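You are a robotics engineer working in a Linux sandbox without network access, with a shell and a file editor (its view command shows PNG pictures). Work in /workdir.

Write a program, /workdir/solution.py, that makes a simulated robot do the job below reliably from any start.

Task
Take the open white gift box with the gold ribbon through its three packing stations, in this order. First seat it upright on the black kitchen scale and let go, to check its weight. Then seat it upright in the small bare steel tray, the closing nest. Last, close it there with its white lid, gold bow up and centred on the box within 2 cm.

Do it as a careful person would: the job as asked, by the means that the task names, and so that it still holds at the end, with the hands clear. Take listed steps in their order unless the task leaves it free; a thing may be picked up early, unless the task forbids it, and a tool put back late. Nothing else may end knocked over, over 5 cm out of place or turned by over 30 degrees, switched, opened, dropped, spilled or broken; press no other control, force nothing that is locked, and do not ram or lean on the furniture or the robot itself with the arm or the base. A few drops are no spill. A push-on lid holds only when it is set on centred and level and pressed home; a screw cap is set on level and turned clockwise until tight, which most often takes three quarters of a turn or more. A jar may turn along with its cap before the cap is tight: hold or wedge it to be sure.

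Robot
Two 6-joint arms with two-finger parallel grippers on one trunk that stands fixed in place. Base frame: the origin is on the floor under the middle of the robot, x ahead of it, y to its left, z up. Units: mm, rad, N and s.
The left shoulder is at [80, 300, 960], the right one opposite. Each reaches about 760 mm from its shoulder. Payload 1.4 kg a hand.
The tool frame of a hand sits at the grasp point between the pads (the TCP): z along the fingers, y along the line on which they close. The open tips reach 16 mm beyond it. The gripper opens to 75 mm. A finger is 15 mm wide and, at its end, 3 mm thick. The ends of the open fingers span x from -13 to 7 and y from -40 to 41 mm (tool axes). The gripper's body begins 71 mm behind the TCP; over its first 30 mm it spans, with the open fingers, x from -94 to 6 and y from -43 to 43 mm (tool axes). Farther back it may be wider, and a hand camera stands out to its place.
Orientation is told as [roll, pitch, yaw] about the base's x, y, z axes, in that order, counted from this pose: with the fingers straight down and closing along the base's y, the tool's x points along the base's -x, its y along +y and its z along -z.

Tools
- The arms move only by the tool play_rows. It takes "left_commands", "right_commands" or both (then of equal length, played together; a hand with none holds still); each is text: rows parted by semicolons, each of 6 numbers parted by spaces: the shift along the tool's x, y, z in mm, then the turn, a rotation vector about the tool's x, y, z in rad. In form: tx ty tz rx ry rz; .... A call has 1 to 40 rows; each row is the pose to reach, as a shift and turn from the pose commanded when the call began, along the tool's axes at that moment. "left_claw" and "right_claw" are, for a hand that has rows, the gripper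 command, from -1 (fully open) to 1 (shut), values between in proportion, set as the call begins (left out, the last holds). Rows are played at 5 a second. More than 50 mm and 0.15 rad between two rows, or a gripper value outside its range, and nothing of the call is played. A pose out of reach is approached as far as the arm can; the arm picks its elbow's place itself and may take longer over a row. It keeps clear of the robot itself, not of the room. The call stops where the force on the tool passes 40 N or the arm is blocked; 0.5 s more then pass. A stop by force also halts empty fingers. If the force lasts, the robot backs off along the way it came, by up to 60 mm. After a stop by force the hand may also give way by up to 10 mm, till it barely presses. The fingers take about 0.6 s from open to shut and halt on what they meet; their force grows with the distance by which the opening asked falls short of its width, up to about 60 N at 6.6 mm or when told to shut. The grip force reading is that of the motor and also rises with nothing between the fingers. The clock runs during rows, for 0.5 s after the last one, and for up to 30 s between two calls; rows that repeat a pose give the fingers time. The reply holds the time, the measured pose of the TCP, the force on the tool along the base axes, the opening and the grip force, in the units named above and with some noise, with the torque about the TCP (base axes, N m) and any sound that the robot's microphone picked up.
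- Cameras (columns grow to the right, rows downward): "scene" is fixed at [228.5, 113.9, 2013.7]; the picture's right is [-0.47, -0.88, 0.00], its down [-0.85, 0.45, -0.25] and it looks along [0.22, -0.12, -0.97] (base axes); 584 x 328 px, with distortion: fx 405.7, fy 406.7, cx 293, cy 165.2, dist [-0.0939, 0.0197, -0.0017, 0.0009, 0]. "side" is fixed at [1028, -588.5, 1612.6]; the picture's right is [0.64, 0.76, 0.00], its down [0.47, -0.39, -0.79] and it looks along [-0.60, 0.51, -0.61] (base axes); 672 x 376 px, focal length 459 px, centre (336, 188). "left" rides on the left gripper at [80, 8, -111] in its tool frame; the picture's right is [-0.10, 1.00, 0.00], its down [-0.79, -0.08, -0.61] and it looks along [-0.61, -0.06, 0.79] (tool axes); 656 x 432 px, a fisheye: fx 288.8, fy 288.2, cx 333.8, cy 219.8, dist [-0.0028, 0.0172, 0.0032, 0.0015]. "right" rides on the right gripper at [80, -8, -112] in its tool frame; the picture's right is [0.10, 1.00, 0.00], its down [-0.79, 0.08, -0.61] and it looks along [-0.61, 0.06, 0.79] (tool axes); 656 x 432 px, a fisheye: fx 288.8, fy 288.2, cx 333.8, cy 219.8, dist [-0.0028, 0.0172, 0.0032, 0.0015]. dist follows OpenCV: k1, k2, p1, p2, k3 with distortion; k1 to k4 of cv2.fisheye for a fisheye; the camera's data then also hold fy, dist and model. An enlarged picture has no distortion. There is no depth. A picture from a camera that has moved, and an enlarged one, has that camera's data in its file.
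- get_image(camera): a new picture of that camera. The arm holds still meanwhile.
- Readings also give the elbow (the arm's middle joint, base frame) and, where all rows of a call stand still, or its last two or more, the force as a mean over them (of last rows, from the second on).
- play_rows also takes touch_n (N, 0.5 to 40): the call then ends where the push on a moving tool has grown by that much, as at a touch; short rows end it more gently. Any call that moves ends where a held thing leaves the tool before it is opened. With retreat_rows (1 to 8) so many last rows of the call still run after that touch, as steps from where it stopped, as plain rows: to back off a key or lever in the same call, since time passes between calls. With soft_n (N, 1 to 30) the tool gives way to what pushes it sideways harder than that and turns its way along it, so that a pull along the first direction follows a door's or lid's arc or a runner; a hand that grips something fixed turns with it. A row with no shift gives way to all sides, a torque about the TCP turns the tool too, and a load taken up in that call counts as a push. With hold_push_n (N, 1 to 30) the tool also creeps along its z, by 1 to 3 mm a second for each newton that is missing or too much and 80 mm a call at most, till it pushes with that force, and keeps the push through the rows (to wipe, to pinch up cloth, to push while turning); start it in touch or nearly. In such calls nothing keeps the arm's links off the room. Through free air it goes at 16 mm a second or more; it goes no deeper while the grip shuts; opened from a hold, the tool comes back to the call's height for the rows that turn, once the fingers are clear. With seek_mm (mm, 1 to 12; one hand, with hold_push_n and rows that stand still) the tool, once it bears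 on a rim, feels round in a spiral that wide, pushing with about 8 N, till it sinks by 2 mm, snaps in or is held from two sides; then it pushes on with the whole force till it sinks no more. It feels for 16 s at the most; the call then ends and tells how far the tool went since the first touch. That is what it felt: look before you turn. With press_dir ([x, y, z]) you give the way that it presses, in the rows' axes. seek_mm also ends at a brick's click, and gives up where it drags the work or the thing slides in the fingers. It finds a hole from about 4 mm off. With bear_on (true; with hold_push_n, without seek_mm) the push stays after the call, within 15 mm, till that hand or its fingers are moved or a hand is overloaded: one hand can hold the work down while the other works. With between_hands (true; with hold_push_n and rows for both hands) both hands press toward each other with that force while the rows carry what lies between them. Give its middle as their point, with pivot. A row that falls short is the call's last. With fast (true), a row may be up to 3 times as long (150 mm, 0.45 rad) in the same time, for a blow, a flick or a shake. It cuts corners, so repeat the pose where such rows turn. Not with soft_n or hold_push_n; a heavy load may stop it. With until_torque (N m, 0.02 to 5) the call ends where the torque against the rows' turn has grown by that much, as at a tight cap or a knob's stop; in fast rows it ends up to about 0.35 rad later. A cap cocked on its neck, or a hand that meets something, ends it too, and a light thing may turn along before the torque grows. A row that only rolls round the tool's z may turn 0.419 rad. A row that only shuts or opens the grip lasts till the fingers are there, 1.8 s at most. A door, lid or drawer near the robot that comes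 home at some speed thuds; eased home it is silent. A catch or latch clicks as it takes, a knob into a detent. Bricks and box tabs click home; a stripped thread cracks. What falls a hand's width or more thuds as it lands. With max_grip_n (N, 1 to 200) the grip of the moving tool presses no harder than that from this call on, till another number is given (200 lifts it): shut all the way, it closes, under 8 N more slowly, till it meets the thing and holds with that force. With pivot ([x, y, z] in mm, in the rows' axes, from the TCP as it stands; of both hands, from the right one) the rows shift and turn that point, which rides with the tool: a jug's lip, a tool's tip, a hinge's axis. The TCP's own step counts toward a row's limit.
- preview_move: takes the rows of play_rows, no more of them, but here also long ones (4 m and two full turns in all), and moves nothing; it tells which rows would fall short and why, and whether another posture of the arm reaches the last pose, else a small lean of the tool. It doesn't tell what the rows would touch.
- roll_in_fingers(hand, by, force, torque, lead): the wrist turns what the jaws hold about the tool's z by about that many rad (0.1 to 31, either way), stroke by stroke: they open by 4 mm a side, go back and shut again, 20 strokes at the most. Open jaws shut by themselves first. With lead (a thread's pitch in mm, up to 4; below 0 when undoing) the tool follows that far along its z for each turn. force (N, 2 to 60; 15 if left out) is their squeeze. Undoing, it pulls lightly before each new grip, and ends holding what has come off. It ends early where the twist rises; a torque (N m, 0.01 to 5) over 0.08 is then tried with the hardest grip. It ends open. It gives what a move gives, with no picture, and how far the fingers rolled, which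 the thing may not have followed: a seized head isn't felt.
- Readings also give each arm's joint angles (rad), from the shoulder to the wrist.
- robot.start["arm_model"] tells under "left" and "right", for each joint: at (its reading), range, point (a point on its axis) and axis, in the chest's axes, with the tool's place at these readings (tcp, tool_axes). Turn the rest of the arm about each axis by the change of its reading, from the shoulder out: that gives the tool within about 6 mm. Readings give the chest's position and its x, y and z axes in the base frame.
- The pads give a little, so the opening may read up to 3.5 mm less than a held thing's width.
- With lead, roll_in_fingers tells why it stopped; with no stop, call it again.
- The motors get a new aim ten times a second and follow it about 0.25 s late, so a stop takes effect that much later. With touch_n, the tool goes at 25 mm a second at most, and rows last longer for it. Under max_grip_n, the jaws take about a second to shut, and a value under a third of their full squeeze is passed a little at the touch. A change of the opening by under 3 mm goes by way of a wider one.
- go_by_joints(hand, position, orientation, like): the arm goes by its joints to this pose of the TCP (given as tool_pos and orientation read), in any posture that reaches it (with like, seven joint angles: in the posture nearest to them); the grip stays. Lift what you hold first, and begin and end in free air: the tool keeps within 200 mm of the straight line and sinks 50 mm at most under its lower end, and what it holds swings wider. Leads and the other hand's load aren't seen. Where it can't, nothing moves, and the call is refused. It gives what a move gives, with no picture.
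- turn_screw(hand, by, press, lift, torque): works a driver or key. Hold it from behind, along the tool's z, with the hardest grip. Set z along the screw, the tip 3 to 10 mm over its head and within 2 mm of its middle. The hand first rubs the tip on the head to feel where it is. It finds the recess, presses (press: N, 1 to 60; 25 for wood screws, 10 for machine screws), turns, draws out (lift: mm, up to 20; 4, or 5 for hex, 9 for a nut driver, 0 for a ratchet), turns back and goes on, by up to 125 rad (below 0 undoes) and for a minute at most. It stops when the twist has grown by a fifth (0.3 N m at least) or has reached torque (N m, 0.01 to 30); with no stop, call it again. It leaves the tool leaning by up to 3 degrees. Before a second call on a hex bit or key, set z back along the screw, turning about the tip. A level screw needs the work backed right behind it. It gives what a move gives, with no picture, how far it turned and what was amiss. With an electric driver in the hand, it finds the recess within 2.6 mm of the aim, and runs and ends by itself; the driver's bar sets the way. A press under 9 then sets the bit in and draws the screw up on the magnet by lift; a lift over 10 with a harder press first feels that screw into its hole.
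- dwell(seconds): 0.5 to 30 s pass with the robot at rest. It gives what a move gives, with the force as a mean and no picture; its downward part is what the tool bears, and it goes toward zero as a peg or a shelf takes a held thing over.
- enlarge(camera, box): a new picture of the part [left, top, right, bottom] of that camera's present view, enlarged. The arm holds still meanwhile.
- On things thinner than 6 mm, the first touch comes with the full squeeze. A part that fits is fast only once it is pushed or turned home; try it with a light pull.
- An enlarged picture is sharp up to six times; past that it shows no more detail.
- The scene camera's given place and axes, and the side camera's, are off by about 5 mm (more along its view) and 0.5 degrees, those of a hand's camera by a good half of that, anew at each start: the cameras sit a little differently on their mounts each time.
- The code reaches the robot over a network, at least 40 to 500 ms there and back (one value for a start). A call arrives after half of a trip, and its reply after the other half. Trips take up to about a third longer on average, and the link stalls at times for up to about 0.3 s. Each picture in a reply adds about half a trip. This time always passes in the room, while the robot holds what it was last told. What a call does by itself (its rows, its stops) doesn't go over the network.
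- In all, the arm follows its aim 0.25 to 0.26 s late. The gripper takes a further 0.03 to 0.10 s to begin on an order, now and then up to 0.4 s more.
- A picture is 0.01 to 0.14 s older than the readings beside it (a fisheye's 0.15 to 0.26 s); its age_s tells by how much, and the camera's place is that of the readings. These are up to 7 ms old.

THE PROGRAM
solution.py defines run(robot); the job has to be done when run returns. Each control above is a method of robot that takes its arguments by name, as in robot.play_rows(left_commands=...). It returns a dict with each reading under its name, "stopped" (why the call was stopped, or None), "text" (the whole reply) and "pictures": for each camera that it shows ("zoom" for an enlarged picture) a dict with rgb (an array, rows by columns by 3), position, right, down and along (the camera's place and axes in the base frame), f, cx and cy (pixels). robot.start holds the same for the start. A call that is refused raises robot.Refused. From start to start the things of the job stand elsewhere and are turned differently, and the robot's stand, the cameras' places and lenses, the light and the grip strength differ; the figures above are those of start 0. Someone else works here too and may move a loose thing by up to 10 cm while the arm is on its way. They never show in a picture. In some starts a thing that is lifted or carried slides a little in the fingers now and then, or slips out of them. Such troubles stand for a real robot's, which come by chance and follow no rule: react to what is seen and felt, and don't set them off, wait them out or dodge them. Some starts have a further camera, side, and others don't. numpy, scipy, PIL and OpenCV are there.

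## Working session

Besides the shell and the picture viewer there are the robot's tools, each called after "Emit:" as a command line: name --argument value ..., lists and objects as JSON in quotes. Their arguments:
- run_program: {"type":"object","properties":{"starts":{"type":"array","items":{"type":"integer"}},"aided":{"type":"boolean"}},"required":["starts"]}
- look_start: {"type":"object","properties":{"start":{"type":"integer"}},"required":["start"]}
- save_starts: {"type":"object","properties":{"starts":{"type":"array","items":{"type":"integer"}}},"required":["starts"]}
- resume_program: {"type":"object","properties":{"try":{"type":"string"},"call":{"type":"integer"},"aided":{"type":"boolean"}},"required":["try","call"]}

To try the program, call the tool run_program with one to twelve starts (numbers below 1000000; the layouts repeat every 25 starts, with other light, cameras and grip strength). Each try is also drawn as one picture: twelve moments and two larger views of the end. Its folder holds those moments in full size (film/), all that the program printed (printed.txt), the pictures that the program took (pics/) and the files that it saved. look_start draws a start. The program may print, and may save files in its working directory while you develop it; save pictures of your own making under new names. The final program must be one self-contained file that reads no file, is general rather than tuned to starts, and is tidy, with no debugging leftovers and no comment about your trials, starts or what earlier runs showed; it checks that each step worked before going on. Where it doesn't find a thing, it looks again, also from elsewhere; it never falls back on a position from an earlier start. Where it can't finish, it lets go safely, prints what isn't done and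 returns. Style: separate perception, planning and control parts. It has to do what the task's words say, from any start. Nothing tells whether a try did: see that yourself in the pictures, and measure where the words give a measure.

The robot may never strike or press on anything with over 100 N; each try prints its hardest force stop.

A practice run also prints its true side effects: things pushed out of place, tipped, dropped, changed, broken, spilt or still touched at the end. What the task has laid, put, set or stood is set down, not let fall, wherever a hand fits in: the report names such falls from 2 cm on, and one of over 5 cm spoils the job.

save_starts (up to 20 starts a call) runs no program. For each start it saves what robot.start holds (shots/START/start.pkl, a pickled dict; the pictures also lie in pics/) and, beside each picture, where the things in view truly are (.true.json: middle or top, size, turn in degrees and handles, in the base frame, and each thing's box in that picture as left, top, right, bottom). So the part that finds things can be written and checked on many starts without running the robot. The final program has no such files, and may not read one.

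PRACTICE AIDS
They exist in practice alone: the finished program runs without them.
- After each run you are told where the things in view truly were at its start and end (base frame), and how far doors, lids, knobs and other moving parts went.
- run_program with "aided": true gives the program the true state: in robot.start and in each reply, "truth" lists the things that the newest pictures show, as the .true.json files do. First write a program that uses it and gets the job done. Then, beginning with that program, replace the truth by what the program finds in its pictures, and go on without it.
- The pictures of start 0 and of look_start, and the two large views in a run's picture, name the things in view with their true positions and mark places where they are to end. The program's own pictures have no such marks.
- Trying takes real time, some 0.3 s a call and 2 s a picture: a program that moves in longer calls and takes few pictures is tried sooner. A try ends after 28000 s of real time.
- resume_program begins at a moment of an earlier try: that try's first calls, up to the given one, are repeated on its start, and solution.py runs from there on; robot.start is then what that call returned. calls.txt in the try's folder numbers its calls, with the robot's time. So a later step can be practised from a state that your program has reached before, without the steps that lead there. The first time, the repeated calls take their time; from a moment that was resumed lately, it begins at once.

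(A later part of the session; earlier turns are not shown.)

```bash
cd /workdir; ls; wc -l src/*.py dev/*.py; cat dev/build.sh; cat src/a_head.py src/b_percept.py
```

```text
__pycache__
dev
pics
runs
shots
solution.py
src
start0
v
   82 src/a_head.py
  293 src/b_percept.py
  103 src/c_find.py
   65 src/d_solids.py
  149 src/e_world.py
  168 src/f_plan.py
   99 src/g_control.py
  119 src/h_job.py
   49 dev/kin.py
   17 dev/lib.py
   32 dev/meas.py
   11 dev/mont.py
   23 dev/overview.py
   38 dev/probe_base.py
   28 dev/t1.py
   21 dev/t2.py
   14 dev/t3.py
   23 dev/t4.py
   69 dev/z_debug.py
 1403 total
#!/bin/bash
cd /workdir; cat src/[a-y]_*.py > solution.py
[ "$1" = clean ] || cat dev/z_debug.py >> solution.py
python3 -m py_compile solution.py && wc -l solution.py
"""Pack a gift box: weigh it on the scale, seat it in the steel tray, close it with its lid.

Parts: geometry, perception (models of the things fitted to picture edges), planning (grasps
and look-outs that the arms reach), control (closed-loop arm moves) and the job itself.
Units are mm, rad and N; a pose is a 4 x 4 matrix in the base frame.
"""
from collections import namedtuple

import cv2
import numpy as np
from scipy.spatial.transform import Rotation

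DEG = np.pi / 180
UP = np.array([0.0, 0.0, 1.0])

# The bench and the things on it. A thing's origin is the middle of its foot.
BENCH_Z = 910.0
BENCH_AREA = ((330.0, 800.0), (-680.0, 680.0))
BOX_HALF, BOX_FOOT_HALF, BOX_HEIGHT, BOX_WALL = 65.2, 64.5, 97.0, 2.6
LID_HALF, LID_SKIRT, LID_CORNER, RIBBON_HALF = 69.5, 27.4, 6.0, 9.0
BOW_TURN, BOW_TOP = 7 * DEG, 52.0
TRAY_HALF, TRAY_RIM, TRAY_FLOOR = (99.7, 69.8), 10.5, 2.0
SCALE_HALF, SCALE_TOP, PAN_AHEAD = (109.6, 84.4), 18.0, 18.0


# ================================================================ geometry

def pose(rotation=np.eye(3), position=(0, 0, 0)):
    result = np.eye(4)
    result[:3, :3], result[:3, 3] = rotation, position
    return result


def turn(vector):
    return Rotation.from_rotvec(vector).as_matrix()


def turn_vector(rotation):
    return Rotation.from_matrix(rotation).as_rotvec()


def inverse(frame):
    return pose(frame[:3, :3].T, -frame[:3, :3].T @ frame[:3, 3])


def carry_points(frame, points):
    return np.asarray(points, float) @ frame[:3, :3].T + frame[:3, 3]


def upright(x, y, z, yaw):
    return pose(turn(UP * yaw), (x, y, z))


def shifted(frame, shift):
    return pose(frame[:3, :3], frame[:3, 3] + shift)


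def nudged(frame, step):
    """The frame shifted by step[:3] and turned about its own origin by step[3:] (base axes)."""
    return pose(turn(step[3:]) @ frame[:3, :3], frame[:3, 3] + step[:3])


def difference(goal, frame):
    """The step that nudges frame to goal."""
    return np.r_[goal[:3, 3] - frame[:3, 3], turn_vector(goal[:3, :3] @ frame[:3, :3].T)]


def yaw_of(frame):
    return np.arctan2(frame[1, 0], frame[0, 0])


def tilt_of(frame):
    return np.arccos(np.clip(frame[2, 2], -1, 1))


def wrap(angle, period=2 * np.pi):
    return (angle + period / 2) % period - period / 2


def unit(vectors):
    return vectors / np.maximum(np.linalg.norm(vectors, axis=-1, keepdims=True), 1e-9)


# ================================================================ perception: pictures

def camera_pose(picture):
    axes = np.column_stack([picture['right'], picture['down'], picture['along']])
    return pose(Rotation.from_matrix(axes).as_matrix(), picture['position'])


class Body:
    """A camera or a thing whose pose is estimated; doubt is the spread of the guess per axis."""

    def __init__(self, guess, shift=0.0, turning=0.0, edges=None):
        self.edges = edges
        self.expect(guess, shift, turning)

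    def expect(self, guess, shift=0.0, turning=0.0):
        self.pose, self.guess = guess.copy(), guess.copy()
        self.doubt = np.r_[np.broadcast_to(shift, 3), np.broadcast_to(turning, 3)].astype(float)
        self.spread = self.doubt.copy()

    def fix(self):
        self.expect(self.pose)


class View:
    """A picture with its lens; camera is the Body that says where it was taken from."""

    def __init__(self, picture, camera):
        self.camera = camera
        self.rgb = cv2.GaussianBlur(np.asarray(picture['rgb'], np.float32), (0, 0), 0.7)
        self.size = np.array(self.rgb.shape[1::-1])
        self.focal = np.array([picture['f'], picture.get('fy', picture['f'])])
        self.centre = np.array([picture['cx'], picture['cy']]) - 0.5
        self.model, self.dist = picture.get('model'), picture.get('dist')

    def project(self, points):
        """Pixels of base-frame points; far outside the picture for points it cannot see."""
        local = carry_points(inverse(self.camera.pose), points)
        aside = np.maximum(np.hypot(local[..., 0], local[..., 1]), 1e-9)
        angle = np.arctan2(aside, local[..., 2])
        if self.model == 'fisheye':
            radius = angle * (1 + sum(k * angle ** (2 * i + 2) for i, k in enumerate(self.dist)))
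            flat = local[..., :2] * (radius / aside)[..., None]
            seen = angle < 64 * DEG
        else:
            flat = local[..., :2] / np.maximum(local[..., 2:], 1e-3)
            seen = angle < (58 if self.model == 'radial' else 80) * DEG
            if self.model == 'radial':
                k1, k2, p1, p2, k3 = self.dist
                x, y = flat[..., 0], flat[..., 1]
                r2 = x * x + y * y
                gain = 1 + r2 * (k1 + r2 * (k2 + r2 * k3))
                flat = np.stack([x * gain + 2 * p1 * x * y + p2 * (r2 + 2 * x * x),
                                 y * gain + p1 * (r2 + 2 * y * y) + 2 * p2 * x * y], axis=-1)
        return np.where(seen[..., None], flat * self.focal + self.centre, -1e4)

    def shows(self, pixels, margin=2):
        return np.all((pixels >= margin) & (pixels <= self.size - 1 - margin), axis=-1)

    def sample(self, pixels):
        """Colours at a two-dimensional array of pixels."""
        return cv2.remap(self.rgb, pixels.astype(np.float32), None, cv2.INTER_LINEAR,
                         borderMode=cv2.BORDER_REPLICATE)


def ramp(value, zero, one):
    return np.clip((value - zero) / (one - zero), 0, 1)


def warmth(rgb):
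    """About 0 for white, grey and black, 0.9 for the wood and more for gold."""
    return np.log((rgb[..., 0] + 12) / (rgb[..., 2] + 12))


def goldness(rgb):
    red, green, blue = np.moveaxis(rgb + 12, -1, 0)
    return ramp(np.log(green / blue) - 1.3 * np.log(red / green), 0.2, 0.45)


# ================================================================ perception: shapes

# A straight edge in its thing's frame; inside is a point on the side that has the named look.
Edge = namedtuple('Edge', 'start end inside look')
SIDES = [np.array(d, float) for d in ((1, 0, 0), (0, 1, 0), (-1, 0, 0), (0, -1, 0))]


def side_edge(out, distance, half_length, height, inside, look):
    middle, along = out * distance + UP * height, np.cross(UP, out) * half_length
    return Edge(middle - along, middle + along, np.asarray(inside, float), look)


def box_edges(eye):
    """The box's outline and the inner edge of its near rim, as seen from eye."""
    middle = UP * BOX_HEIGHT / 2
    facing = [eye @ out > BOX_HALF for out in SIDES]
    edges = []
    for k, out in enumerate(SIDES):
        reach = BOX_HALF - 4
        if facing[k]:
            edges.append(side_edge(out, BOX_FOOT_HALF, reach, 0, middle, 'white'))
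        if eye[2] < BOX_HEIGHT:
            if facing[k]:
                edges.append(side_edge(out, BOX_HALF, reach, BOX_HEIGHT, middle, 'white'))
        elif facing[k]:
            edges.append(side_edge(out, BOX_HALF - BOX_WALL, reach, BOX_HEIGHT,
                                   out * 2 * BOX_HALF + UP * BOX_HEIGHT, 'rim'))
        else:
            edges.append(side_edge(out, BOX_HALF, reach, BOX_HEIGHT, middle, 'white'))
        if facing[k] != facing[(k + 1) % 4]:
            corner = out + SIDES[(k + 1) % 4]
            edges.append(Edge(corner * BOX_FOOT_HALF + UP * 4,
                              corner * BOX_HALF + UP * (BOX_HEIGHT - 4), middle, 'white'))
    return edges


def lid_edges(eye):
    """The lid's outline and the borders of the flat ribbon, which runs along its y."""
    middle = UP * LID_SKIRT / 2
    facing = [eye @ out > LID_HALF for out in SIDES]
    edges = []
    for k, out in enumerate(SIDES):
        reach = LID_HALF - LID_CORNER - 1
        if facing[k]:
            edges.append(side_edge(out, LID_HALF, reach, 0, middle, 'white'))
        if facing[k] == (eye[2] < LID_SKIRT):
            edges.append(side_edge(out, LID_HALF - 0.3, reach, LID_SKIRT - 0.3, middle, 'white'))
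        if facing[k] != facing[(k + 1) % 4]:
            hub = (out + SIDES[(k + 1) % 4]) * (LID_HALF - LID_CORNER)
            across = unit(np.cross(UP, eye - hub))
            foot = hub + across * LID_CORNER * np.sign(across @ hub)
            edges.append(Edge(foot + UP * 2, foot + UP * (LID_SKIRT - 3), middle, 'white'))
    for y in (-1, 1):
        for x in (-RIBBON_HALF, RIBBON_HALF):
            top = LID_SKIRT + 0.5
            if eye[2] > top + 10:
                edges.append(Edge(np.array([x, y * 28, top]), np.array([x, y * 66, top]),
                                  np.array([0, y * 47, top]), 'gold'))
            if eye[1] * y > LID_HALF + 20:
                face = y * (LID_HALF + 0.5)
                edges.append(Edge(np.array([x, face, 2]), np.array([x, face, LID_SKIRT - 3]),
                                  np.array([0, face, LID_SKIRT / 2]), 'gold'))
    return edges


def slab_edges(half, height, corner, look):
    return [side_edge(out, half[k % 2], half[1 - k % 2] - corner, height, UP * height, look)
            for k, out in enumerate(SIDES)]


def tray_edges(eye):
    return slab_edges(TRAY_HALF, TRAY_RIM, 12, 'steel')


def scale_edges(eye):
    return slab_edges(SCALE_HALF, SCALE_TOP - 1, 18, 'dark')


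# ================================================================ perception: fitting edges

Match = namedtuple('Match', 'view thing points pixels normals weights')


def edge_strength(profiles, look):
    """How much each place on colour profiles (inside first) looks like an edge of that kind."""
    def at(step):
        return profiles[:, 3 + step:profiles.shape[1] - 3 + step]

    def fall(measure):
        return measure(at(-1)) - measure(at(1))

    inner, outer = at(-3), at(3)
    blue_fall = fall(lambda rgb: rgb[..., 2])
    pale = ramp(warmth(inner), 0.55, 0.35) * ramp(inner[..., 1], 50, 80)
    unhidden = ramp(outer[..., 0] / (inner[..., 0] + 1), 0.33, 0.45)
    if look == 'white':
        return np.maximum(blue_fall, -0.5 * blue_fall * ramp(warmth(outer), 0.45, 0.3)) \
            * pale * unhidden
    if look == 'rim':
        return np.maximum(blue_fall, 0) * pale * ramp(outer[..., 0] / (inner[..., 0] + 1), 0.2, 0.3)
    if look == 'gold':
        return np.maximum(-blue_fall, 0) * goldness(inner) * ramp(warmth(outer), 0.55, 0.35)
    if look == 'dark':
        return np.maximum(-fall(lambda rgb: rgb[..., 0]), 0) * ramp(warmth(inner), 0.6, 0.4)
    return np.maximum(-fall(lambda rgb: rgb[..., 0] - rgb[..., 2]), 0) \
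        * ramp(warmth(outer) - warmth(inner), 0.05, 0.25)


def best_line(strength, reach):
    """Offsets along the straight line that gathers most edge strength, sample by sample."""
    count, width = strength.shape
    share = np.linspace(-0.5, 0.5, count)
    slants = np.arange(-reach, reach + 1)[:, None] * min(1.0, count / 12)
    lines = np.arange(width)[None, :, None] + (slants * share)[:, None, :]
    padded = np.pad(np.sqrt(strength), ((0, 0), (reach, reach)))
    score = padded[np.arange(count), np.rint(lines).astype(int) + reach].sum(axis=2)
    score *= 1 - 0.3 * ((np.arange(width) - reach) / reach) ** 2
    score *= 1 - 0.2 * (slants / reach) ** 2
    return lines[np.unravel_index(score.argmax(), score.shape)]


def match_edge(view, thing, edge, reach_mm, hidden):
    """Where the picture shows the edge, within reach_mm of where it is expected."""
    count = int(np.clip(np.linalg.norm(edge.end - edge.start) / 4, 6, 32))
    points = edge.start + np.linspace(0, 1, count)[:, None] * (edge.end - edge.start)
    placed = carry_points(thing.pose, points)
    pixels = view.project(placed)
    tangents = unit(view.project(placed + unit(placed[-1] - placed[0])) - pixels)
    normals = tangents[:, ::-1] * (1, -1)
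    inward = unit(carry_points(thing.pose, edge.inside) - placed)
    normals *= -np.sign(np.sum((view.project(placed + inward) - pixels) * normals))
    usable = view.shows(pixels, 4)
    if hidden is not None:
        usable &= ~hidden(view, thing, placed)
    if usable.sum() < 4 or np.ptp(pixels[usable], axis=0).max() < 6:
        return None
    scale = view.focal[0] / np.linalg.norm(placed - view.camera.pose[:3, 3], axis=1).mean()
    reach = int(np.clip(np.ceil(reach_mm * scale), 3, 70))
    lanes = pixels[:, None] + np.arange(-reach - 3, reach + 4)[:, None] * normals[:, None]
    profiles = np.mean([view.sample(lanes + k * tangents[:, None]) for k in (-2, -1, 0, 1, 2)], 0)
    strength = edge_strength(profiles, edge.look) * view.shows(lanes[:, 3:-3]) * usable[:, None]
    line = best_line(strength, reach)
    rows = np.arange(count)
    peak = np.argmax(strength * (np.abs(np.arange(2 * reach + 1) - line[:, None]) < 1.8), axis=1)
    peak = np.clip(peak, 1, 2 * reach - 1)
    before, top, after = (strength[rows, peak + k] for k in (-1, 0, 1))
    found = (top > 7) & (top >= before) & (top >= after) & (np.abs(peak - line) < 1.8)
    offset = peak - reach + 0.5 * (after - before) / np.maximum(2 * top - before - after, 1e-3)
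    noise = np.hypot(0.5, 0.25 * scale)
    weights = found * ramp(top, 0, 25) * (found.sum() >= 4) / (noise ** 2 * 4)
    seen = pixels + (offset * found)[:, None] * normals
    return Match(view, thing, points[usable], seen[usable], normals[usable], weights[usable])


def match_thing(view, thing, reach_mm, hidden=None):
    eye = carry_points(inverse(thing.pose), view.camera.pose[:3, 3])
    matches = (match_edge(view, thing, edge, reach_mm, hidden) for edge in thing.edges(eye))
    return [match for match in matches if match is not None]


def misfit(match):
    """Pixel errors of a match, their change per mm that a point moves, and the points."""
    placed = carry_points(match.thing.pose, match.points)
    pixels = match.view.project(placed + np.vstack([np.zeros(3), 0.1 * np.eye(3)])[:, None])
    across = np.sum((pixels - match.pixels) * match.normals, axis=2)
    return across[0], (across[1:] - across[0]).T / 0.1, placed


def adjust(matches, tolerance_mm):
    """One robust least-squares step on all the doubtful cameras and things of the matches."""
    bodies = list({id(b): b for m in matches for b in (m.view.camera, m.thing)
                   if b.doubt.any()}.values())
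    if not bodies:
        return
    doubt = np.maximum(np.concatenate([b.doubt for b in bodies]), 1e-7)
    normal = np.diag(doubt ** -2.0)
    pull = np.concatenate([difference(b.guess, b.pose) for b in bodies]) / doubt ** 2
    for match in matches:
        error, slope, placed = misfit(match)
        limit = np.maximum(tolerance_mm * np.linalg.norm(slope, axis=1), 0.7)
        weights = match.weights / (1 + (error / limit) ** 2) ** 2
        jacobian = np.zeros((len(error), len(doubt)))
        for k, body in enumerate(bodies):
            sign = (body is match.thing) - (body is match.view.camera)
            jacobian[:, 6 * k:6 * k + 6] = sign * np.c_[
                slope, np.cross(placed - body.pose[:3, 3], slope)]
        normal += jacobian.T @ (jacobian * weights[:, None])
        pull -= jacobian.T @ (weights * error)
    covariance = np.linalg.inv(normal * np.outer(doubt, doubt)) * np.outer(doubt, doubt)
    steps, spreads = (covariance @ pull).reshape(-1, 6), np.sqrt(np.diag(covariance)).reshape(-1, 6)
    for body, step, spread in zip(bodies, steps, spreads):
        body.pose, body.spread = nudged(body.pose, step), spread


def fit(pairs, reach_mm, hidden=None):
    """Fit (view, thing) pairs, coarse to fine. Gives each pair's share of confirmed outline."""
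    reaches = [reach_mm]
    while reaches[-1] > 2:
        reaches.append(max(reaches[-1] * 0.55, 2))
    for reach in reaches + [2]:
        groups = [match_thing(view, thing, reach, hidden) for view, thing in pairs]
        for tolerance in (1.0, 0.6, 0.35):
            adjust([match for group in groups for match in group], tolerance * reach)
    return [support(group) for group in groups]


def support(matches):
    confirmed = total = 0
    for match in matches:
        error, slope, _ = misfit(match)
        near = np.abs(error) < np.maximum(1.2 * np.linalg.norm(slope, axis=1), 1.0)
        confirmed, total = confirmed + np.sum(near & (match.weights > 0)), total + len(error)
    return confirmed / max(total, 40)
```

```bash
cd /workdir; cat src/c_find.py src/d_solids.py
```

```text
# ================================================================ perception: finding things

# half and height give the top outline; period is the turn after which the outline repeats.
Kind = namedtuple('Kind', 'edges half height period')
KINDS = {
    'box': Kind(box_edges, (BOX_HALF - 1, BOX_HALF - 1), BOX_HEIGHT, 90 * DEG),
    'lid': Kind(lid_edges, (LID_HALF, LID_HALF), LID_SKIRT, 90 * DEG),
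    'tray': Kind(tray_edges, (TRAY_HALF[0] - 2, TRAY_HALF[1] - 2), TRAY_RIM, 180 * DEG),
    'scale': Kind(scale_edges, SCALE_HALF, SCALE_TOP, 180 * DEG),
}
MAP_STEP = 3.0


def plan_view(view, z):
    """The picture redrawn on the level plane z over the bench: colours and the cells' places."""
    (x0, x1), (y0, y1) = BENCH_AREA
    x, y = np.meshgrid(np.arange(x0 - 60, x1 + 60, MAP_STEP), np.arange(y0 - 60, y1 + 60, MAP_STEP))
    places = np.dstack([x, y, np.full_like(x, z)])
    pixels = view.project(places)
    return view.sample(pixels), places, view.shows(pixels)


def surface_looks(rgb, shown):
    """Maps of how well each cell suits the top of each kind, judged against the bench's wood."""
    wood = np.median(rgb[shown & (warmth(rgb) > 0.45)], axis=0)
    neutral = ramp(warmth(rgb) / warmth(wood), 0.65, 0.4) * shown
    level = rgb[..., 0] / wood[0]
    gold = goldness(rgb) * shown
    return {'box': neutral * ramp(level, 0.3, 0.45) * ramp(level, 1.3, 1.1) - 5 * gold,
            'lid': neutral * ramp(level, 0.6, 0.85) + gold,
            'tray': neutral * ramp(level, 0.45, 0.7) - 5 * gold,
            'scale': neutral * (0.3 + 0.7 * ramp(level, 0.75, 0.5)),
            'gold': gold}


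def gather(image, mask):
    """The image's mean under the mask, with the mask centred on each cell in turn."""
    return cv2.filter2D(image.astype(np.float32), -1, (mask / mask.sum()).astype(np.float32))


def candidates(view, name, floor_z=BENCH_Z, count=3):
    """The likeliest upright poses of a thing in an overview, with scores from 0 to 1."""
    kind = KINDS[name]
    rgb, places, shown = plan_view(view, floor_z + kind.height)
    looks = surface_looks(rgb, shown)
    slope_y, slope_x = np.gradient(rgb[..., 0 if name == 'scale' else 2])
    dx, dy = np.meshgrid(*[np.arange(-47, 48) * MAP_STEP] * 2)
    best, best_yaw = np.zeros(shown.shape), np.zeros(shown.shape)
    for yaw in np.arange(0, kind.period, 4 * DEG):
        axes = turn(UP * yaw)[:2, :2].T
        local = [ax * dx + ay * dy for ax, ay in axes]
        sides = []
        for k, (ax, ay) in enumerate(axes):
            edge = ramp(np.abs(ax * slope_x + ay * slope_y) - np.abs(ay * slope_x - ax * slope_y), 2, 9)
            span = np.abs(local[1 - k]) < kind.half[1 - k] - 8
            sides += [gather(edge, span & (np.abs(local[k] - sign * kind.half[k]) < 3))
                      for sign in (-1, 1)]
        top = (np.abs(local[0]) < kind.half[0] - 6) & (np.abs(local[1]) < kind.half[1] - 6)
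        score = (0.7 * np.mean(sides, axis=0) + 0.3 * np.min(sides, axis=0)) \
            * np.clip(gather(looks[name], top), 0, 1)
        best_yaw[score > best] = yaw
        best = np.maximum(best, score)
    if name == 'lid':
        best *= 0.2 + 0.8 * ramp(gather(looks['gold'], np.hypot(dx, dy) < 30), 0.0, 0.15)
    for axis, (low, high) in enumerate(BENCH_AREA):
        best *= (places[..., axis] > low) & (places[..., axis] < high)
    found = []
    for _ in range(count):
        cell = np.unravel_index(best.argmax(), best.shape)
        found.append((best[cell], upright(*places[cell][:2], floor_z, best_yaw[cell])))
        best *= np.linalg.norm(places - places[cell], axis=2) > 40
    return found


def patch(view, frame, centre, half):
    """Colours on a small level rectangle of a thing."""
    x, y = np.meshgrid(np.linspace(-1, 1, 9) * half[0], np.linspace(-1, 1, 9) * half[1])
    return view.sample(view.project(carry_points(frame, np.dstack([x, y, 0 * x]) + centre)))


def settle_symmetry(view, name, frame):
    """Turn a pose so that the lid's ribbon runs along y, and the scale's display lies at -x."""
    def ribbon(option):
        return sum(goldness(patch(view, option, (0, y, LID_SKIRT), (5, 6))).mean() for y in (-60, 60))

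    def display(option):
        return patch(view, option, (-82, 0, SCALE_TOP), (9, 25))[..., 1].mean() \
            - patch(view, option, (-55, 0, SCALE_TOP), (9, 25))[..., 1].mean()

    mark = {'lid': ribbon, 'scale': display}.get(name)
    if mark is None:
        return frame
    return max(frame, frame @ upright(0, 0, 0, KINDS[name].period), key=mark)


def has_its_look(view, name, frame):
    """Whether the middle of the thing is gold for the lid, and neither gold nor wood otherwise."""
    colours = patch(view, frame, UP * KINDS[name].height, (25, 25))
    if name == 'lid':
        return goldness(colours).mean() > 0.15
    return np.median(warmth(colours)) < 0.5


# ================================================================ geometry: solids

# A cuboid between the corners low and high of its frame.
Solid = namedtuple('Solid', 'frame low high')
THING_SOLIDS = {
    'box': [((-BOX_HALF, -BOX_HALF, 0), (BOX_HALF, BOX_HALF, BOX_HEIGHT))],
    'lid': [((-LID_HALF, -LID_HALF, 0), (LID_HALF, LID_HALF, LID_SKIRT)),
            ((-47, -14, LID_SKIRT), (47, 14, BOW_TOP))],
    'tray': [((-TRAY_HALF[0], -TRAY_HALF[1], 0), (*TRAY_HALF, TRAY_FLOOR))],
    'scale': [((-SCALE_HALF[0], -SCALE_HALF[1], 0), (*SCALE_HALF, SCALE_TOP))],
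}


def thing_solids(name, frame):
    return [Solid(frame, np.array(low), np.array(high)) for low, high in THING_SOLIDS[name]]


def finger_solids(tool, opening):
    solids = []
    for back, thickness, low_z, high_z in ((-15, 7, -12, 16), (-30, 15, -42, -12), (-65, 26, -71, -42)):
        for side in (-1, 1):
            near, far = sorted((side * opening / 2, side * (opening / 2 + thickness)))
            solids.append(Solid(tool, np.array([back, near, low_z]), np.array([7, far, high_z])))
    return solids


def hand_solids(tool):
    """The gripper's body, its motor, and the hand camera with its stalk."""
    return [Solid(tool, np.array(low), np.array(high)) for low, high in (
        ((-94, -50, -101), (6, 50, -71)), ((-76, -33, -175), (-11, 33, -101)),
        ((62, -26, -142), (104, 26, -108)), ((-11, -14, -150), (62, 14, -120)))]


def link_solid(start, end, radius):
    along = unit(end - start)
    across = unit(np.cross(along, (0.1, 1.0, 0.0)))
    frame = pose(np.column_stack([along, across, np.cross(along, across)]), start)
    length = np.linalg.norm(end - start)
    return Solid(frame, np.full(3, -radius), np.array([length + radius, radius, radius]))


def clearance(solids, others):
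    """Roughly the smallest gap between two sets of solids."""
    grid = np.stack(np.meshgrid(*[np.linspace(0, 1, 4)] * 3), axis=-1).reshape(-1, 3)
    points = np.vstack([carry_points(s.frame, s.low + grid * (s.high - s.low)) for s in solids])
    gap = np.inf
    for other in others:
        local = carry_points(inverse(other.frame), points)
        gap = min(gap, np.linalg.norm(local - np.clip(local, other.low, other.high), axis=1).min())
    return gap


def behind(solids, eye, points, margin):
    """Which of the points the solids hide from eye."""
    hidden = np.zeros(len(points), bool)
    for solid in solids:
        origin = carry_points(inverse(solid.frame), eye)
        rays = (points - eye) @ solid.frame[:3, :3] + 1e-9
        crossings = np.stack([(solid.low - margin - origin) / rays,
                              (solid.high + margin - origin) / rays])
        enter, leave = crossings.min(axis=0).max(axis=1), crossings.max(axis=0).min(axis=1)
        hidden |= (enter < leave) & (enter > 0) & (enter < 1)
    return hidden
```

```bash
cd /workdir; cat src/e_world.py src/f_plan.py
```

```text
# ================================================================ perception: the bench

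class Trouble(Exception):
    """A step did not work out."""


def flat(shift, turning):
    """The doubt of a thing that stands level."""
    return (shift, shift, 0), (0, 0, turning)


class World:
    """Where the things are, in the frame that the scene camera gives to the bench."""

    def __init__(self, robot, arms):
        self.robot, self.arms = robot, arms
        self.scene = Body(camera_pose(robot.start['pictures']['scene']))
        self.things = {}

    def __getitem__(self, name):
        return self.things[name]

    def solids(self, but=()):
        return [solid for name, thing in self.things.items() if name not in but
                for solid in thing_solids(name, thing.pose)]

    def hidden(self, view, thing, points):
        """Which of a thing's points lie behind another thing or an arm."""
        eye = view.camera.pose[:3, 3]
        own = [name for name, known in self.things.items() if known.edges is thing.edges]
        arms = [solid for arm in self.arms.values() for solid in arm.solids]
        return behind(self.solids(but=own), eye, points, 1.5) | behind(arms, eye, points, 4)

    def fit(self, pairs, reach_mm):
        return fit(pairs, reach_mm, self.hidden)

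    # ---- pictures

    def overview(self):
        return View(self.robot.get_image(camera='scene')['pictures']['scene'], self.scene)

    def enlarged(self, name, camera, solids, border):
        """A sharp picture from the named camera of the place that the solids take up."""
        lens = View(self.robot.start['pictures'][name], camera)
        corners = np.stack(np.meshgrid(*[(0, 1)] * 3), axis=-1).reshape(-1, 3)
        pixels = lens.project(np.vstack([
            carry_points(s.frame, s.low - border + corners * (s.high - s.low + 2 * border))
            for s in solids]))
        pixels = np.clip(pixels[pixels[:, 0] > -1e3], 0, lens.size)
        if len(pixels) == 0 or np.ptp(pixels, axis=0).min() < 15:
            raise Trouble(f'the {name} camera does not see the place')
        box = [round(float(v), 1) for v in (*pixels.min(axis=0), *pixels.max(axis=0))]
        return View(self.robot.enlarge(camera=name, box=box)['pictures']['zoom'], camera)

    # ---- things at rest

    def floors(self, name):
        """The heights at which a thing may be standing."""
        return (BENCH_Z, BENCH_Z + SCALE_TOP) if name == 'box' else (BENCH_Z,)

    def floor_under(self, name, position):
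        for base, height in (('scale', SCALE_TOP), ('tray', TRAY_FLOOR)):
            if base in self.things and name in ('box', 'lid'):
                local = carry_points(inverse(self[base].pose), position)
                if np.all(np.abs(local[:2]) < KINDS[base].half):
                    return BENCH_Z + height
        return BENCH_Z

    def confirm(self, name, guess, reach_mm):
        """Look closely for a thing standing near guess. Gives that view if it is there."""
        guess = upright(*guess[:2, 3], self.floor_under(name, guess[:3, 3]), yaw_of(guess))
        view = self.enlarged('scene', self.scene, thing_solids(name, guess), reach_mm)
        thing = Body(guess, *flat(reach_mm, 5 * DEG), KINDS[name].edges)
        self.fit([(view, thing)], reach_mm)
        thing.expect(settle_symmetry(view, name, thing.pose), *flat(3, 2 * DEG))
        if self.fit([(view, thing)], 2)[0] < 0.6 or not has_its_look(view, name, thing.pose):
            return None
        thing.fix()
        self.things[name] = thing
        return view

    def search(self, name, overview):
        for score, guess in candidates(overview, name):
            view = self.confirm(name, guess, 12) if score > 0.1 else None
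            if view is not None:
                return view
        raise Trouble(f'the {name} is not to be seen')

    def locate(self, name):
        """Bring a thing's pose up to date, searching the bench if it has gone from its place."""
        if name not in self.things or self.confirm(name, self[name].pose, 10) is None:
            self.search(name, self.overview())
        return self[name].pose

    def survey(self):
        """Find all four things, and from their sizes how the scene camera stands to the bench."""
        overview = self.overview()
        pairs = [(self.search(name, overview), self[name]) for name in ('scale', 'tray', 'lid', 'box')]
        self.scene.expect(self.scene.pose, (3, 3, 8), 0.5 * DEG)
        for thing in self.things.values():
            thing.expect(thing.pose, *flat(30, 3 * DEG))
        self.fit(pairs, 3)
        for body in (self.scene, *self.things.values()):
            body.fix()

    # ---- hand cameras

    def sight(self, arm, name, others=()):
        """Learn the arm's true pose from its camera's view of things at rest.

        Tells whether the named thing was seen where it should be."""
        guess = arm.tool @ arm.mount
        camera = Body(guess)
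        view = View(self.robot.get_image(camera=arm.side)['pictures'][arm.side], camera)
        pairs = [(view, self[n]) for n in (name, *others)]
        doubt = (6, 1.5 * DEG) if arm.sighted else (15, 4 * DEG)
        starts = [(0, 0)] + [(a, b) for a in (-5, 0, 5) for b in (-5, 0, 5) if a or b]
        best_share, best_pose = 0, guess
        for pitch, yaw in starts:
            camera.expect(guess, *doubt)
            camera.pose = guess @ pose(turn(np.array([pitch, yaw, 0]) * DEG))
            share = self.fit(pairs, 3 * doubt[0] if arm.sighted else 25)[0]
            if share > best_share and np.all(np.abs(difference(camera.pose, guess)) < 3 * camera.doubt):
                best_share, best_pose = share, camera.pose
            if best_share > 0.75:
                break
        if best_share > 0.5:
            arm.learn(best_pose @ inverse(arm.mount))
        return best_share > 0.5

    def track(self, name, base, watcher, reach_mm):
        """Fit a thing, free in all axes, and the thing under it, from above and from the side.

        Gives the share of each one's outline that the two views confirm."""
        thing, under = self[name], self[base]
        solids = thing_solids(name, thing.pose) + thing_solids(base, under.pose)
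        camera = Body(watcher.tool @ watcher.mount)
        views = [self.enlarged('scene', self.scene, solids, 4),
                 self.enlarged(watcher.side, camera, solids, 4)]
        camera.expect(camera.pose, 0.5, 0.1 * DEG)
        thing.expect(thing.pose, reach_mm, reach_mm * 0.5 * DEG)
        under.expect(under.pose, *flat(2, 1.5 * DEG))
        shares = self.fit([(view, body) for body in (thing, under) for view in views], reach_mm)
        watcher.learn(camera.pose @ inverse(watcher.mount))
        thing.fix()
        under.fix()
        return np.reshape(shares, (2, 2))


# ================================================================ planning

FINGERS_DOWN = np.diag([-1.0, 1.0, -1.0])
JOINTS = [0, 1, 3, 4, 5, 6]
STRETCHED_ELBOW = 0.4
BOX_GRIP_DEPTH = 20.0


def tool_pose(position, heading, tilt):
    """Fingers tilted forward from straight down, toward heading, closing level."""
    return pose(turn(UP * heading) @ turn((0, -tilt, 0)) @ FINGERS_DOWN, position)


def backed(tool, distance, rise=0.0):
    return shifted(tool, -tool[:3, 2] * distance + UP * rise)


def between(start, end, count):
    step = difference(end, start)
    return [nudged(start, step * share) for share in np.linspace(0, 1, count + 1)[1:]]


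class Chain:
    """The kinematics of one arm, for many poses at once."""

    def __init__(self, start, side):
        model = start['arm_model'][side]
        chest = pose(np.array(start['chest axes']).T, start['chest position'])
        self.zero = np.array(model['at'])[JOINTS]
        self.limits = np.array(model['range'])[JOINTS]
        self.limits[2, 0] = STRETCHED_ELBOW
        self.points = carry_points(chest, np.array(model['point'])[JOINTS])
        self.axes = unit(np.array(model['axis'])[JOINTS] @ chest[:3, :3].T)
        axes = Rotation.from_matrix(np.array(model['tool_axes']).T).as_matrix()
        self.tool = chest @ pose(axes, model['tcp'])

    def bearing(self, positions):
        away = np.asarray(positions) - self.points[0]
        return np.arctan2(away[..., 1], away[..., 0])

    def forward(self, angles):
        """Tool poses, and each joint's place and axis, for rows of joint angles."""
        frames, places, axes = np.tile(np.eye(4), (len(angles), 1, 1)), [], []
        for point, axis, change in zip(self.points, self.axes, (angles - self.zero).T):
            places.append(frames[:, :3, :3] @ point + frames[:, :3, 3])
            axes.append(frames[:, :3, :3] @ axis)
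            joint = np.tile(np.eye(4), (len(angles), 1, 1))
            joint[:, :3, :3] = turn(change[:, None] * axis)
            joint[:, :3, 3] = point - joint[:, :3, :3] @ point
            frames = frames @ joint
        return frames @ self.tool, np.stack(places, axis=1), np.stack(axes, axis=1)

    def solve(self, goals):
        """Joint angles for tool poses, and each one's margin to the limits (below 0: no reach)."""
        goals = np.asarray(goals)
        angles = np.tile([0, 0.3, 1.5, 0.8, np.pi / 2, 0], (len(goals), 1))
        angles[:, 0] = self.bearing(goals[:, :3, 3]) * self.axes[0, 2]
        for _ in range(25):
            tools, places, axes = self.forward(angles)
            twist = turn_vector(goals[:, :3, :3] @ tools[:, :3, :3].transpose(0, 2, 1))
            error = np.c_[goals[:, :3, 3] - tools[:, :3, 3], 200 * twist]
            slopes = np.dstack([np.cross(axes, tools[:, None, :3, 3] - places), 200 * axes])
            steps = np.linalg.solve(slopes @ slopes.transpose(0, 2, 1) + 50 * np.eye(6),
                                    slopes @ error[..., None])[..., 0]
            angles += steps * 0.4 / np.maximum(np.abs(steps).max(axis=1, keepdims=True), 0.4)
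            angles = np.clip(angles, self.limits[:, 0] - 0.15, self.limits[:, 1] + 0.15)
        margins = np.minimum(angles - self.limits[:, 0], self.limits[:, 1] - angles).min(axis=1)
        miss = np.linalg.norm(error, axis=1)
        return angles, np.where(miss < 1, margins, -0.2 - miss / 200)

    def margins(self, routes):
        """The tightest margin along each of several equally long lists of tool poses."""
        return self.solve(np.concatenate(routes))[1].reshape(len(routes), -1).min(axis=1)

    def link_solids(self, angles):
        places = self.forward(np.array([angles]))[1][0]
        return [link_solid(places[a], places[b], radius)
                for a, b, radius in ((1, 2, 40), (2, 3, 38), (3, 4, 38), (4, 5, 34))]

    def rest_pose(self):
        """Drawn in and turned outward, clear of the bench and of the view from above."""
        heading = np.sign(self.points[0, 1]) * 35 * DEG
        position = self.points[0] + 210 * turn(UP * heading)[:, 0]
        return tool_pose((*position[:2], BENCH_Z + 180), heading, 25 * DEG)


# A way to move a thing: the side that does it, the tool's pose in the thing's frame, the goal.
Plan = namedtuple('Plan', 'side grasp goal margin')


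def box_grasps():
    """Pinches on the middle of a wall, the fingers leaning along that wall."""
    for out in SIDES:
        spot = out * (BOX_HALF - BOX_WALL / 2) + UP * (BOX_HEIGHT - BOX_GRIP_DEPTH)
        for heading in np.arctan2(out[1], out[0]) + np.array([-90, 90]) * DEG:
            for tilt in np.arange(35, 61, 5) * DEG:
                yield tool_pose(spot, heading, tilt)


def bow_grasps(skews=(0,), tilts=range(35, 61, 5)):
    """Pinches across the bow's knot, with the fingertips just clear of the lid."""
    for heading in (BOW_TURN, BOW_TURN + np.pi):
        for skew in np.array(skews) * DEG:
            for tilt in np.array(tilts) * DEG:
                tips_below = 16 * np.cos(tilt) + 7 * np.sin(tilt)
                spot = UP * (LID_SKIRT + 3 + tips_below) - turn(UP * (heading + skew))[:, 0] * 5
                yield tool_pose(spot, heading + skew, tilt)


def quarter_turns(frame):
    return [frame @ upright(0, 0, 0, k * 90 * DEG) for k in range(4)]


def plan_transfer(chains, start, goals, grasps, lift_z, obstacles):
    """The plan that best reaches a thing at start and takes it to one of the goals, or None."""
    options = []
    for side, chain in chains.items():
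        def faces_away(tool):
            heading = np.arctan2(tool[1, 2], tool[0, 2])
            return abs(wrap(heading - chain.bearing(tool[:3, 3]))) < 85 * DEG

        pairs = [(grasp, goal) for grasp in grasps for goal in goals
                 if faces_away(start @ grasp) and faces_away(goal @ grasp)]
        if not pairs:
            continue
        routes = [[tool for end in (start, goal) for tool in (
            end @ grasp, backed(end @ grasp, 70), shifted(end @ grasp, UP * (lift_z - end[2, 3])))]
            for grasp, goal in pairs]
        for (grasp, goal), route, margin in zip(pairs, routes, chain.margins(routes)):
            swing = np.linalg.norm(difference(goal, start)[3:])
            merit = min(margin, 0.35) - 0.5 * abs(np.arccos(-grasp[2, 2]) - 43 * DEG) - 0.03 * swing
            if margin > 0.03:
                options.append((merit, Plan(side, grasp, goal, margin), route))
    for _, plan, route in sorted(options, key=lambda option: -option[0]):
        if clearance([s for tool in route for s in hand_solids(tool)], obstacles) > 12:
            return plan
    return None


def plan_lookout(chain, mount, spot, busy, obstacles, scene_eye):
    """A tool pose whose camera sees the spot from the side, out of the busy arm's way."""
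    ring = np.array([spot + 95 * turn(UP * a)[:, 0] + UP * z
                     for a in np.arange(12) * 30 * DEG for z in (-50, 50)])
    options = []
    for bearing in np.arange(-180, 180, 12) * DEG:
        for distance in (300, 340, 390):
            eye = spot - turn(UP * bearing)[:, 0] * distance
            eye[2] = BENCH_Z + 205
            for glance in (-20 * DEG, 0, 20 * DEG):
                tool = tool_pose((0, 0, 0), bearing + glance, 48 * DEG)
                tool[:3, 3] = eye - tool[:3, :3] @ mount[:3, 3]
                if tool[0, 3] < spot[0] + 20 and eye[0] > 200:
                    options.append((tool, eye, distance / 500 + abs(glance) / 4))
    best, best_cost = None, np.inf
    for (tool, eye, cost), angles, margin in zip(options, *chain.solve([o[0] for o in options])):
        cost += max(0.3 - margin, 0)
        if margin < 0.1 or cost > best_cost:
            continue
        solids = hand_solids(tool) + finger_solids(tool, 75) + chain.link_solids(angles)
        cost += behind(busy, eye, ring, 5).mean() + 2 * behind(solids, scene_eye, ring, 10).mean()
        if cost < best_cost and clearance(solids, obstacles) > 40:
            gap = clearance(solids, busy)
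            cost += max(110 - gap, 0) / 200
            if gap > 55 and cost < best_cost:
                best, best_cost = tool, cost
    return best
```

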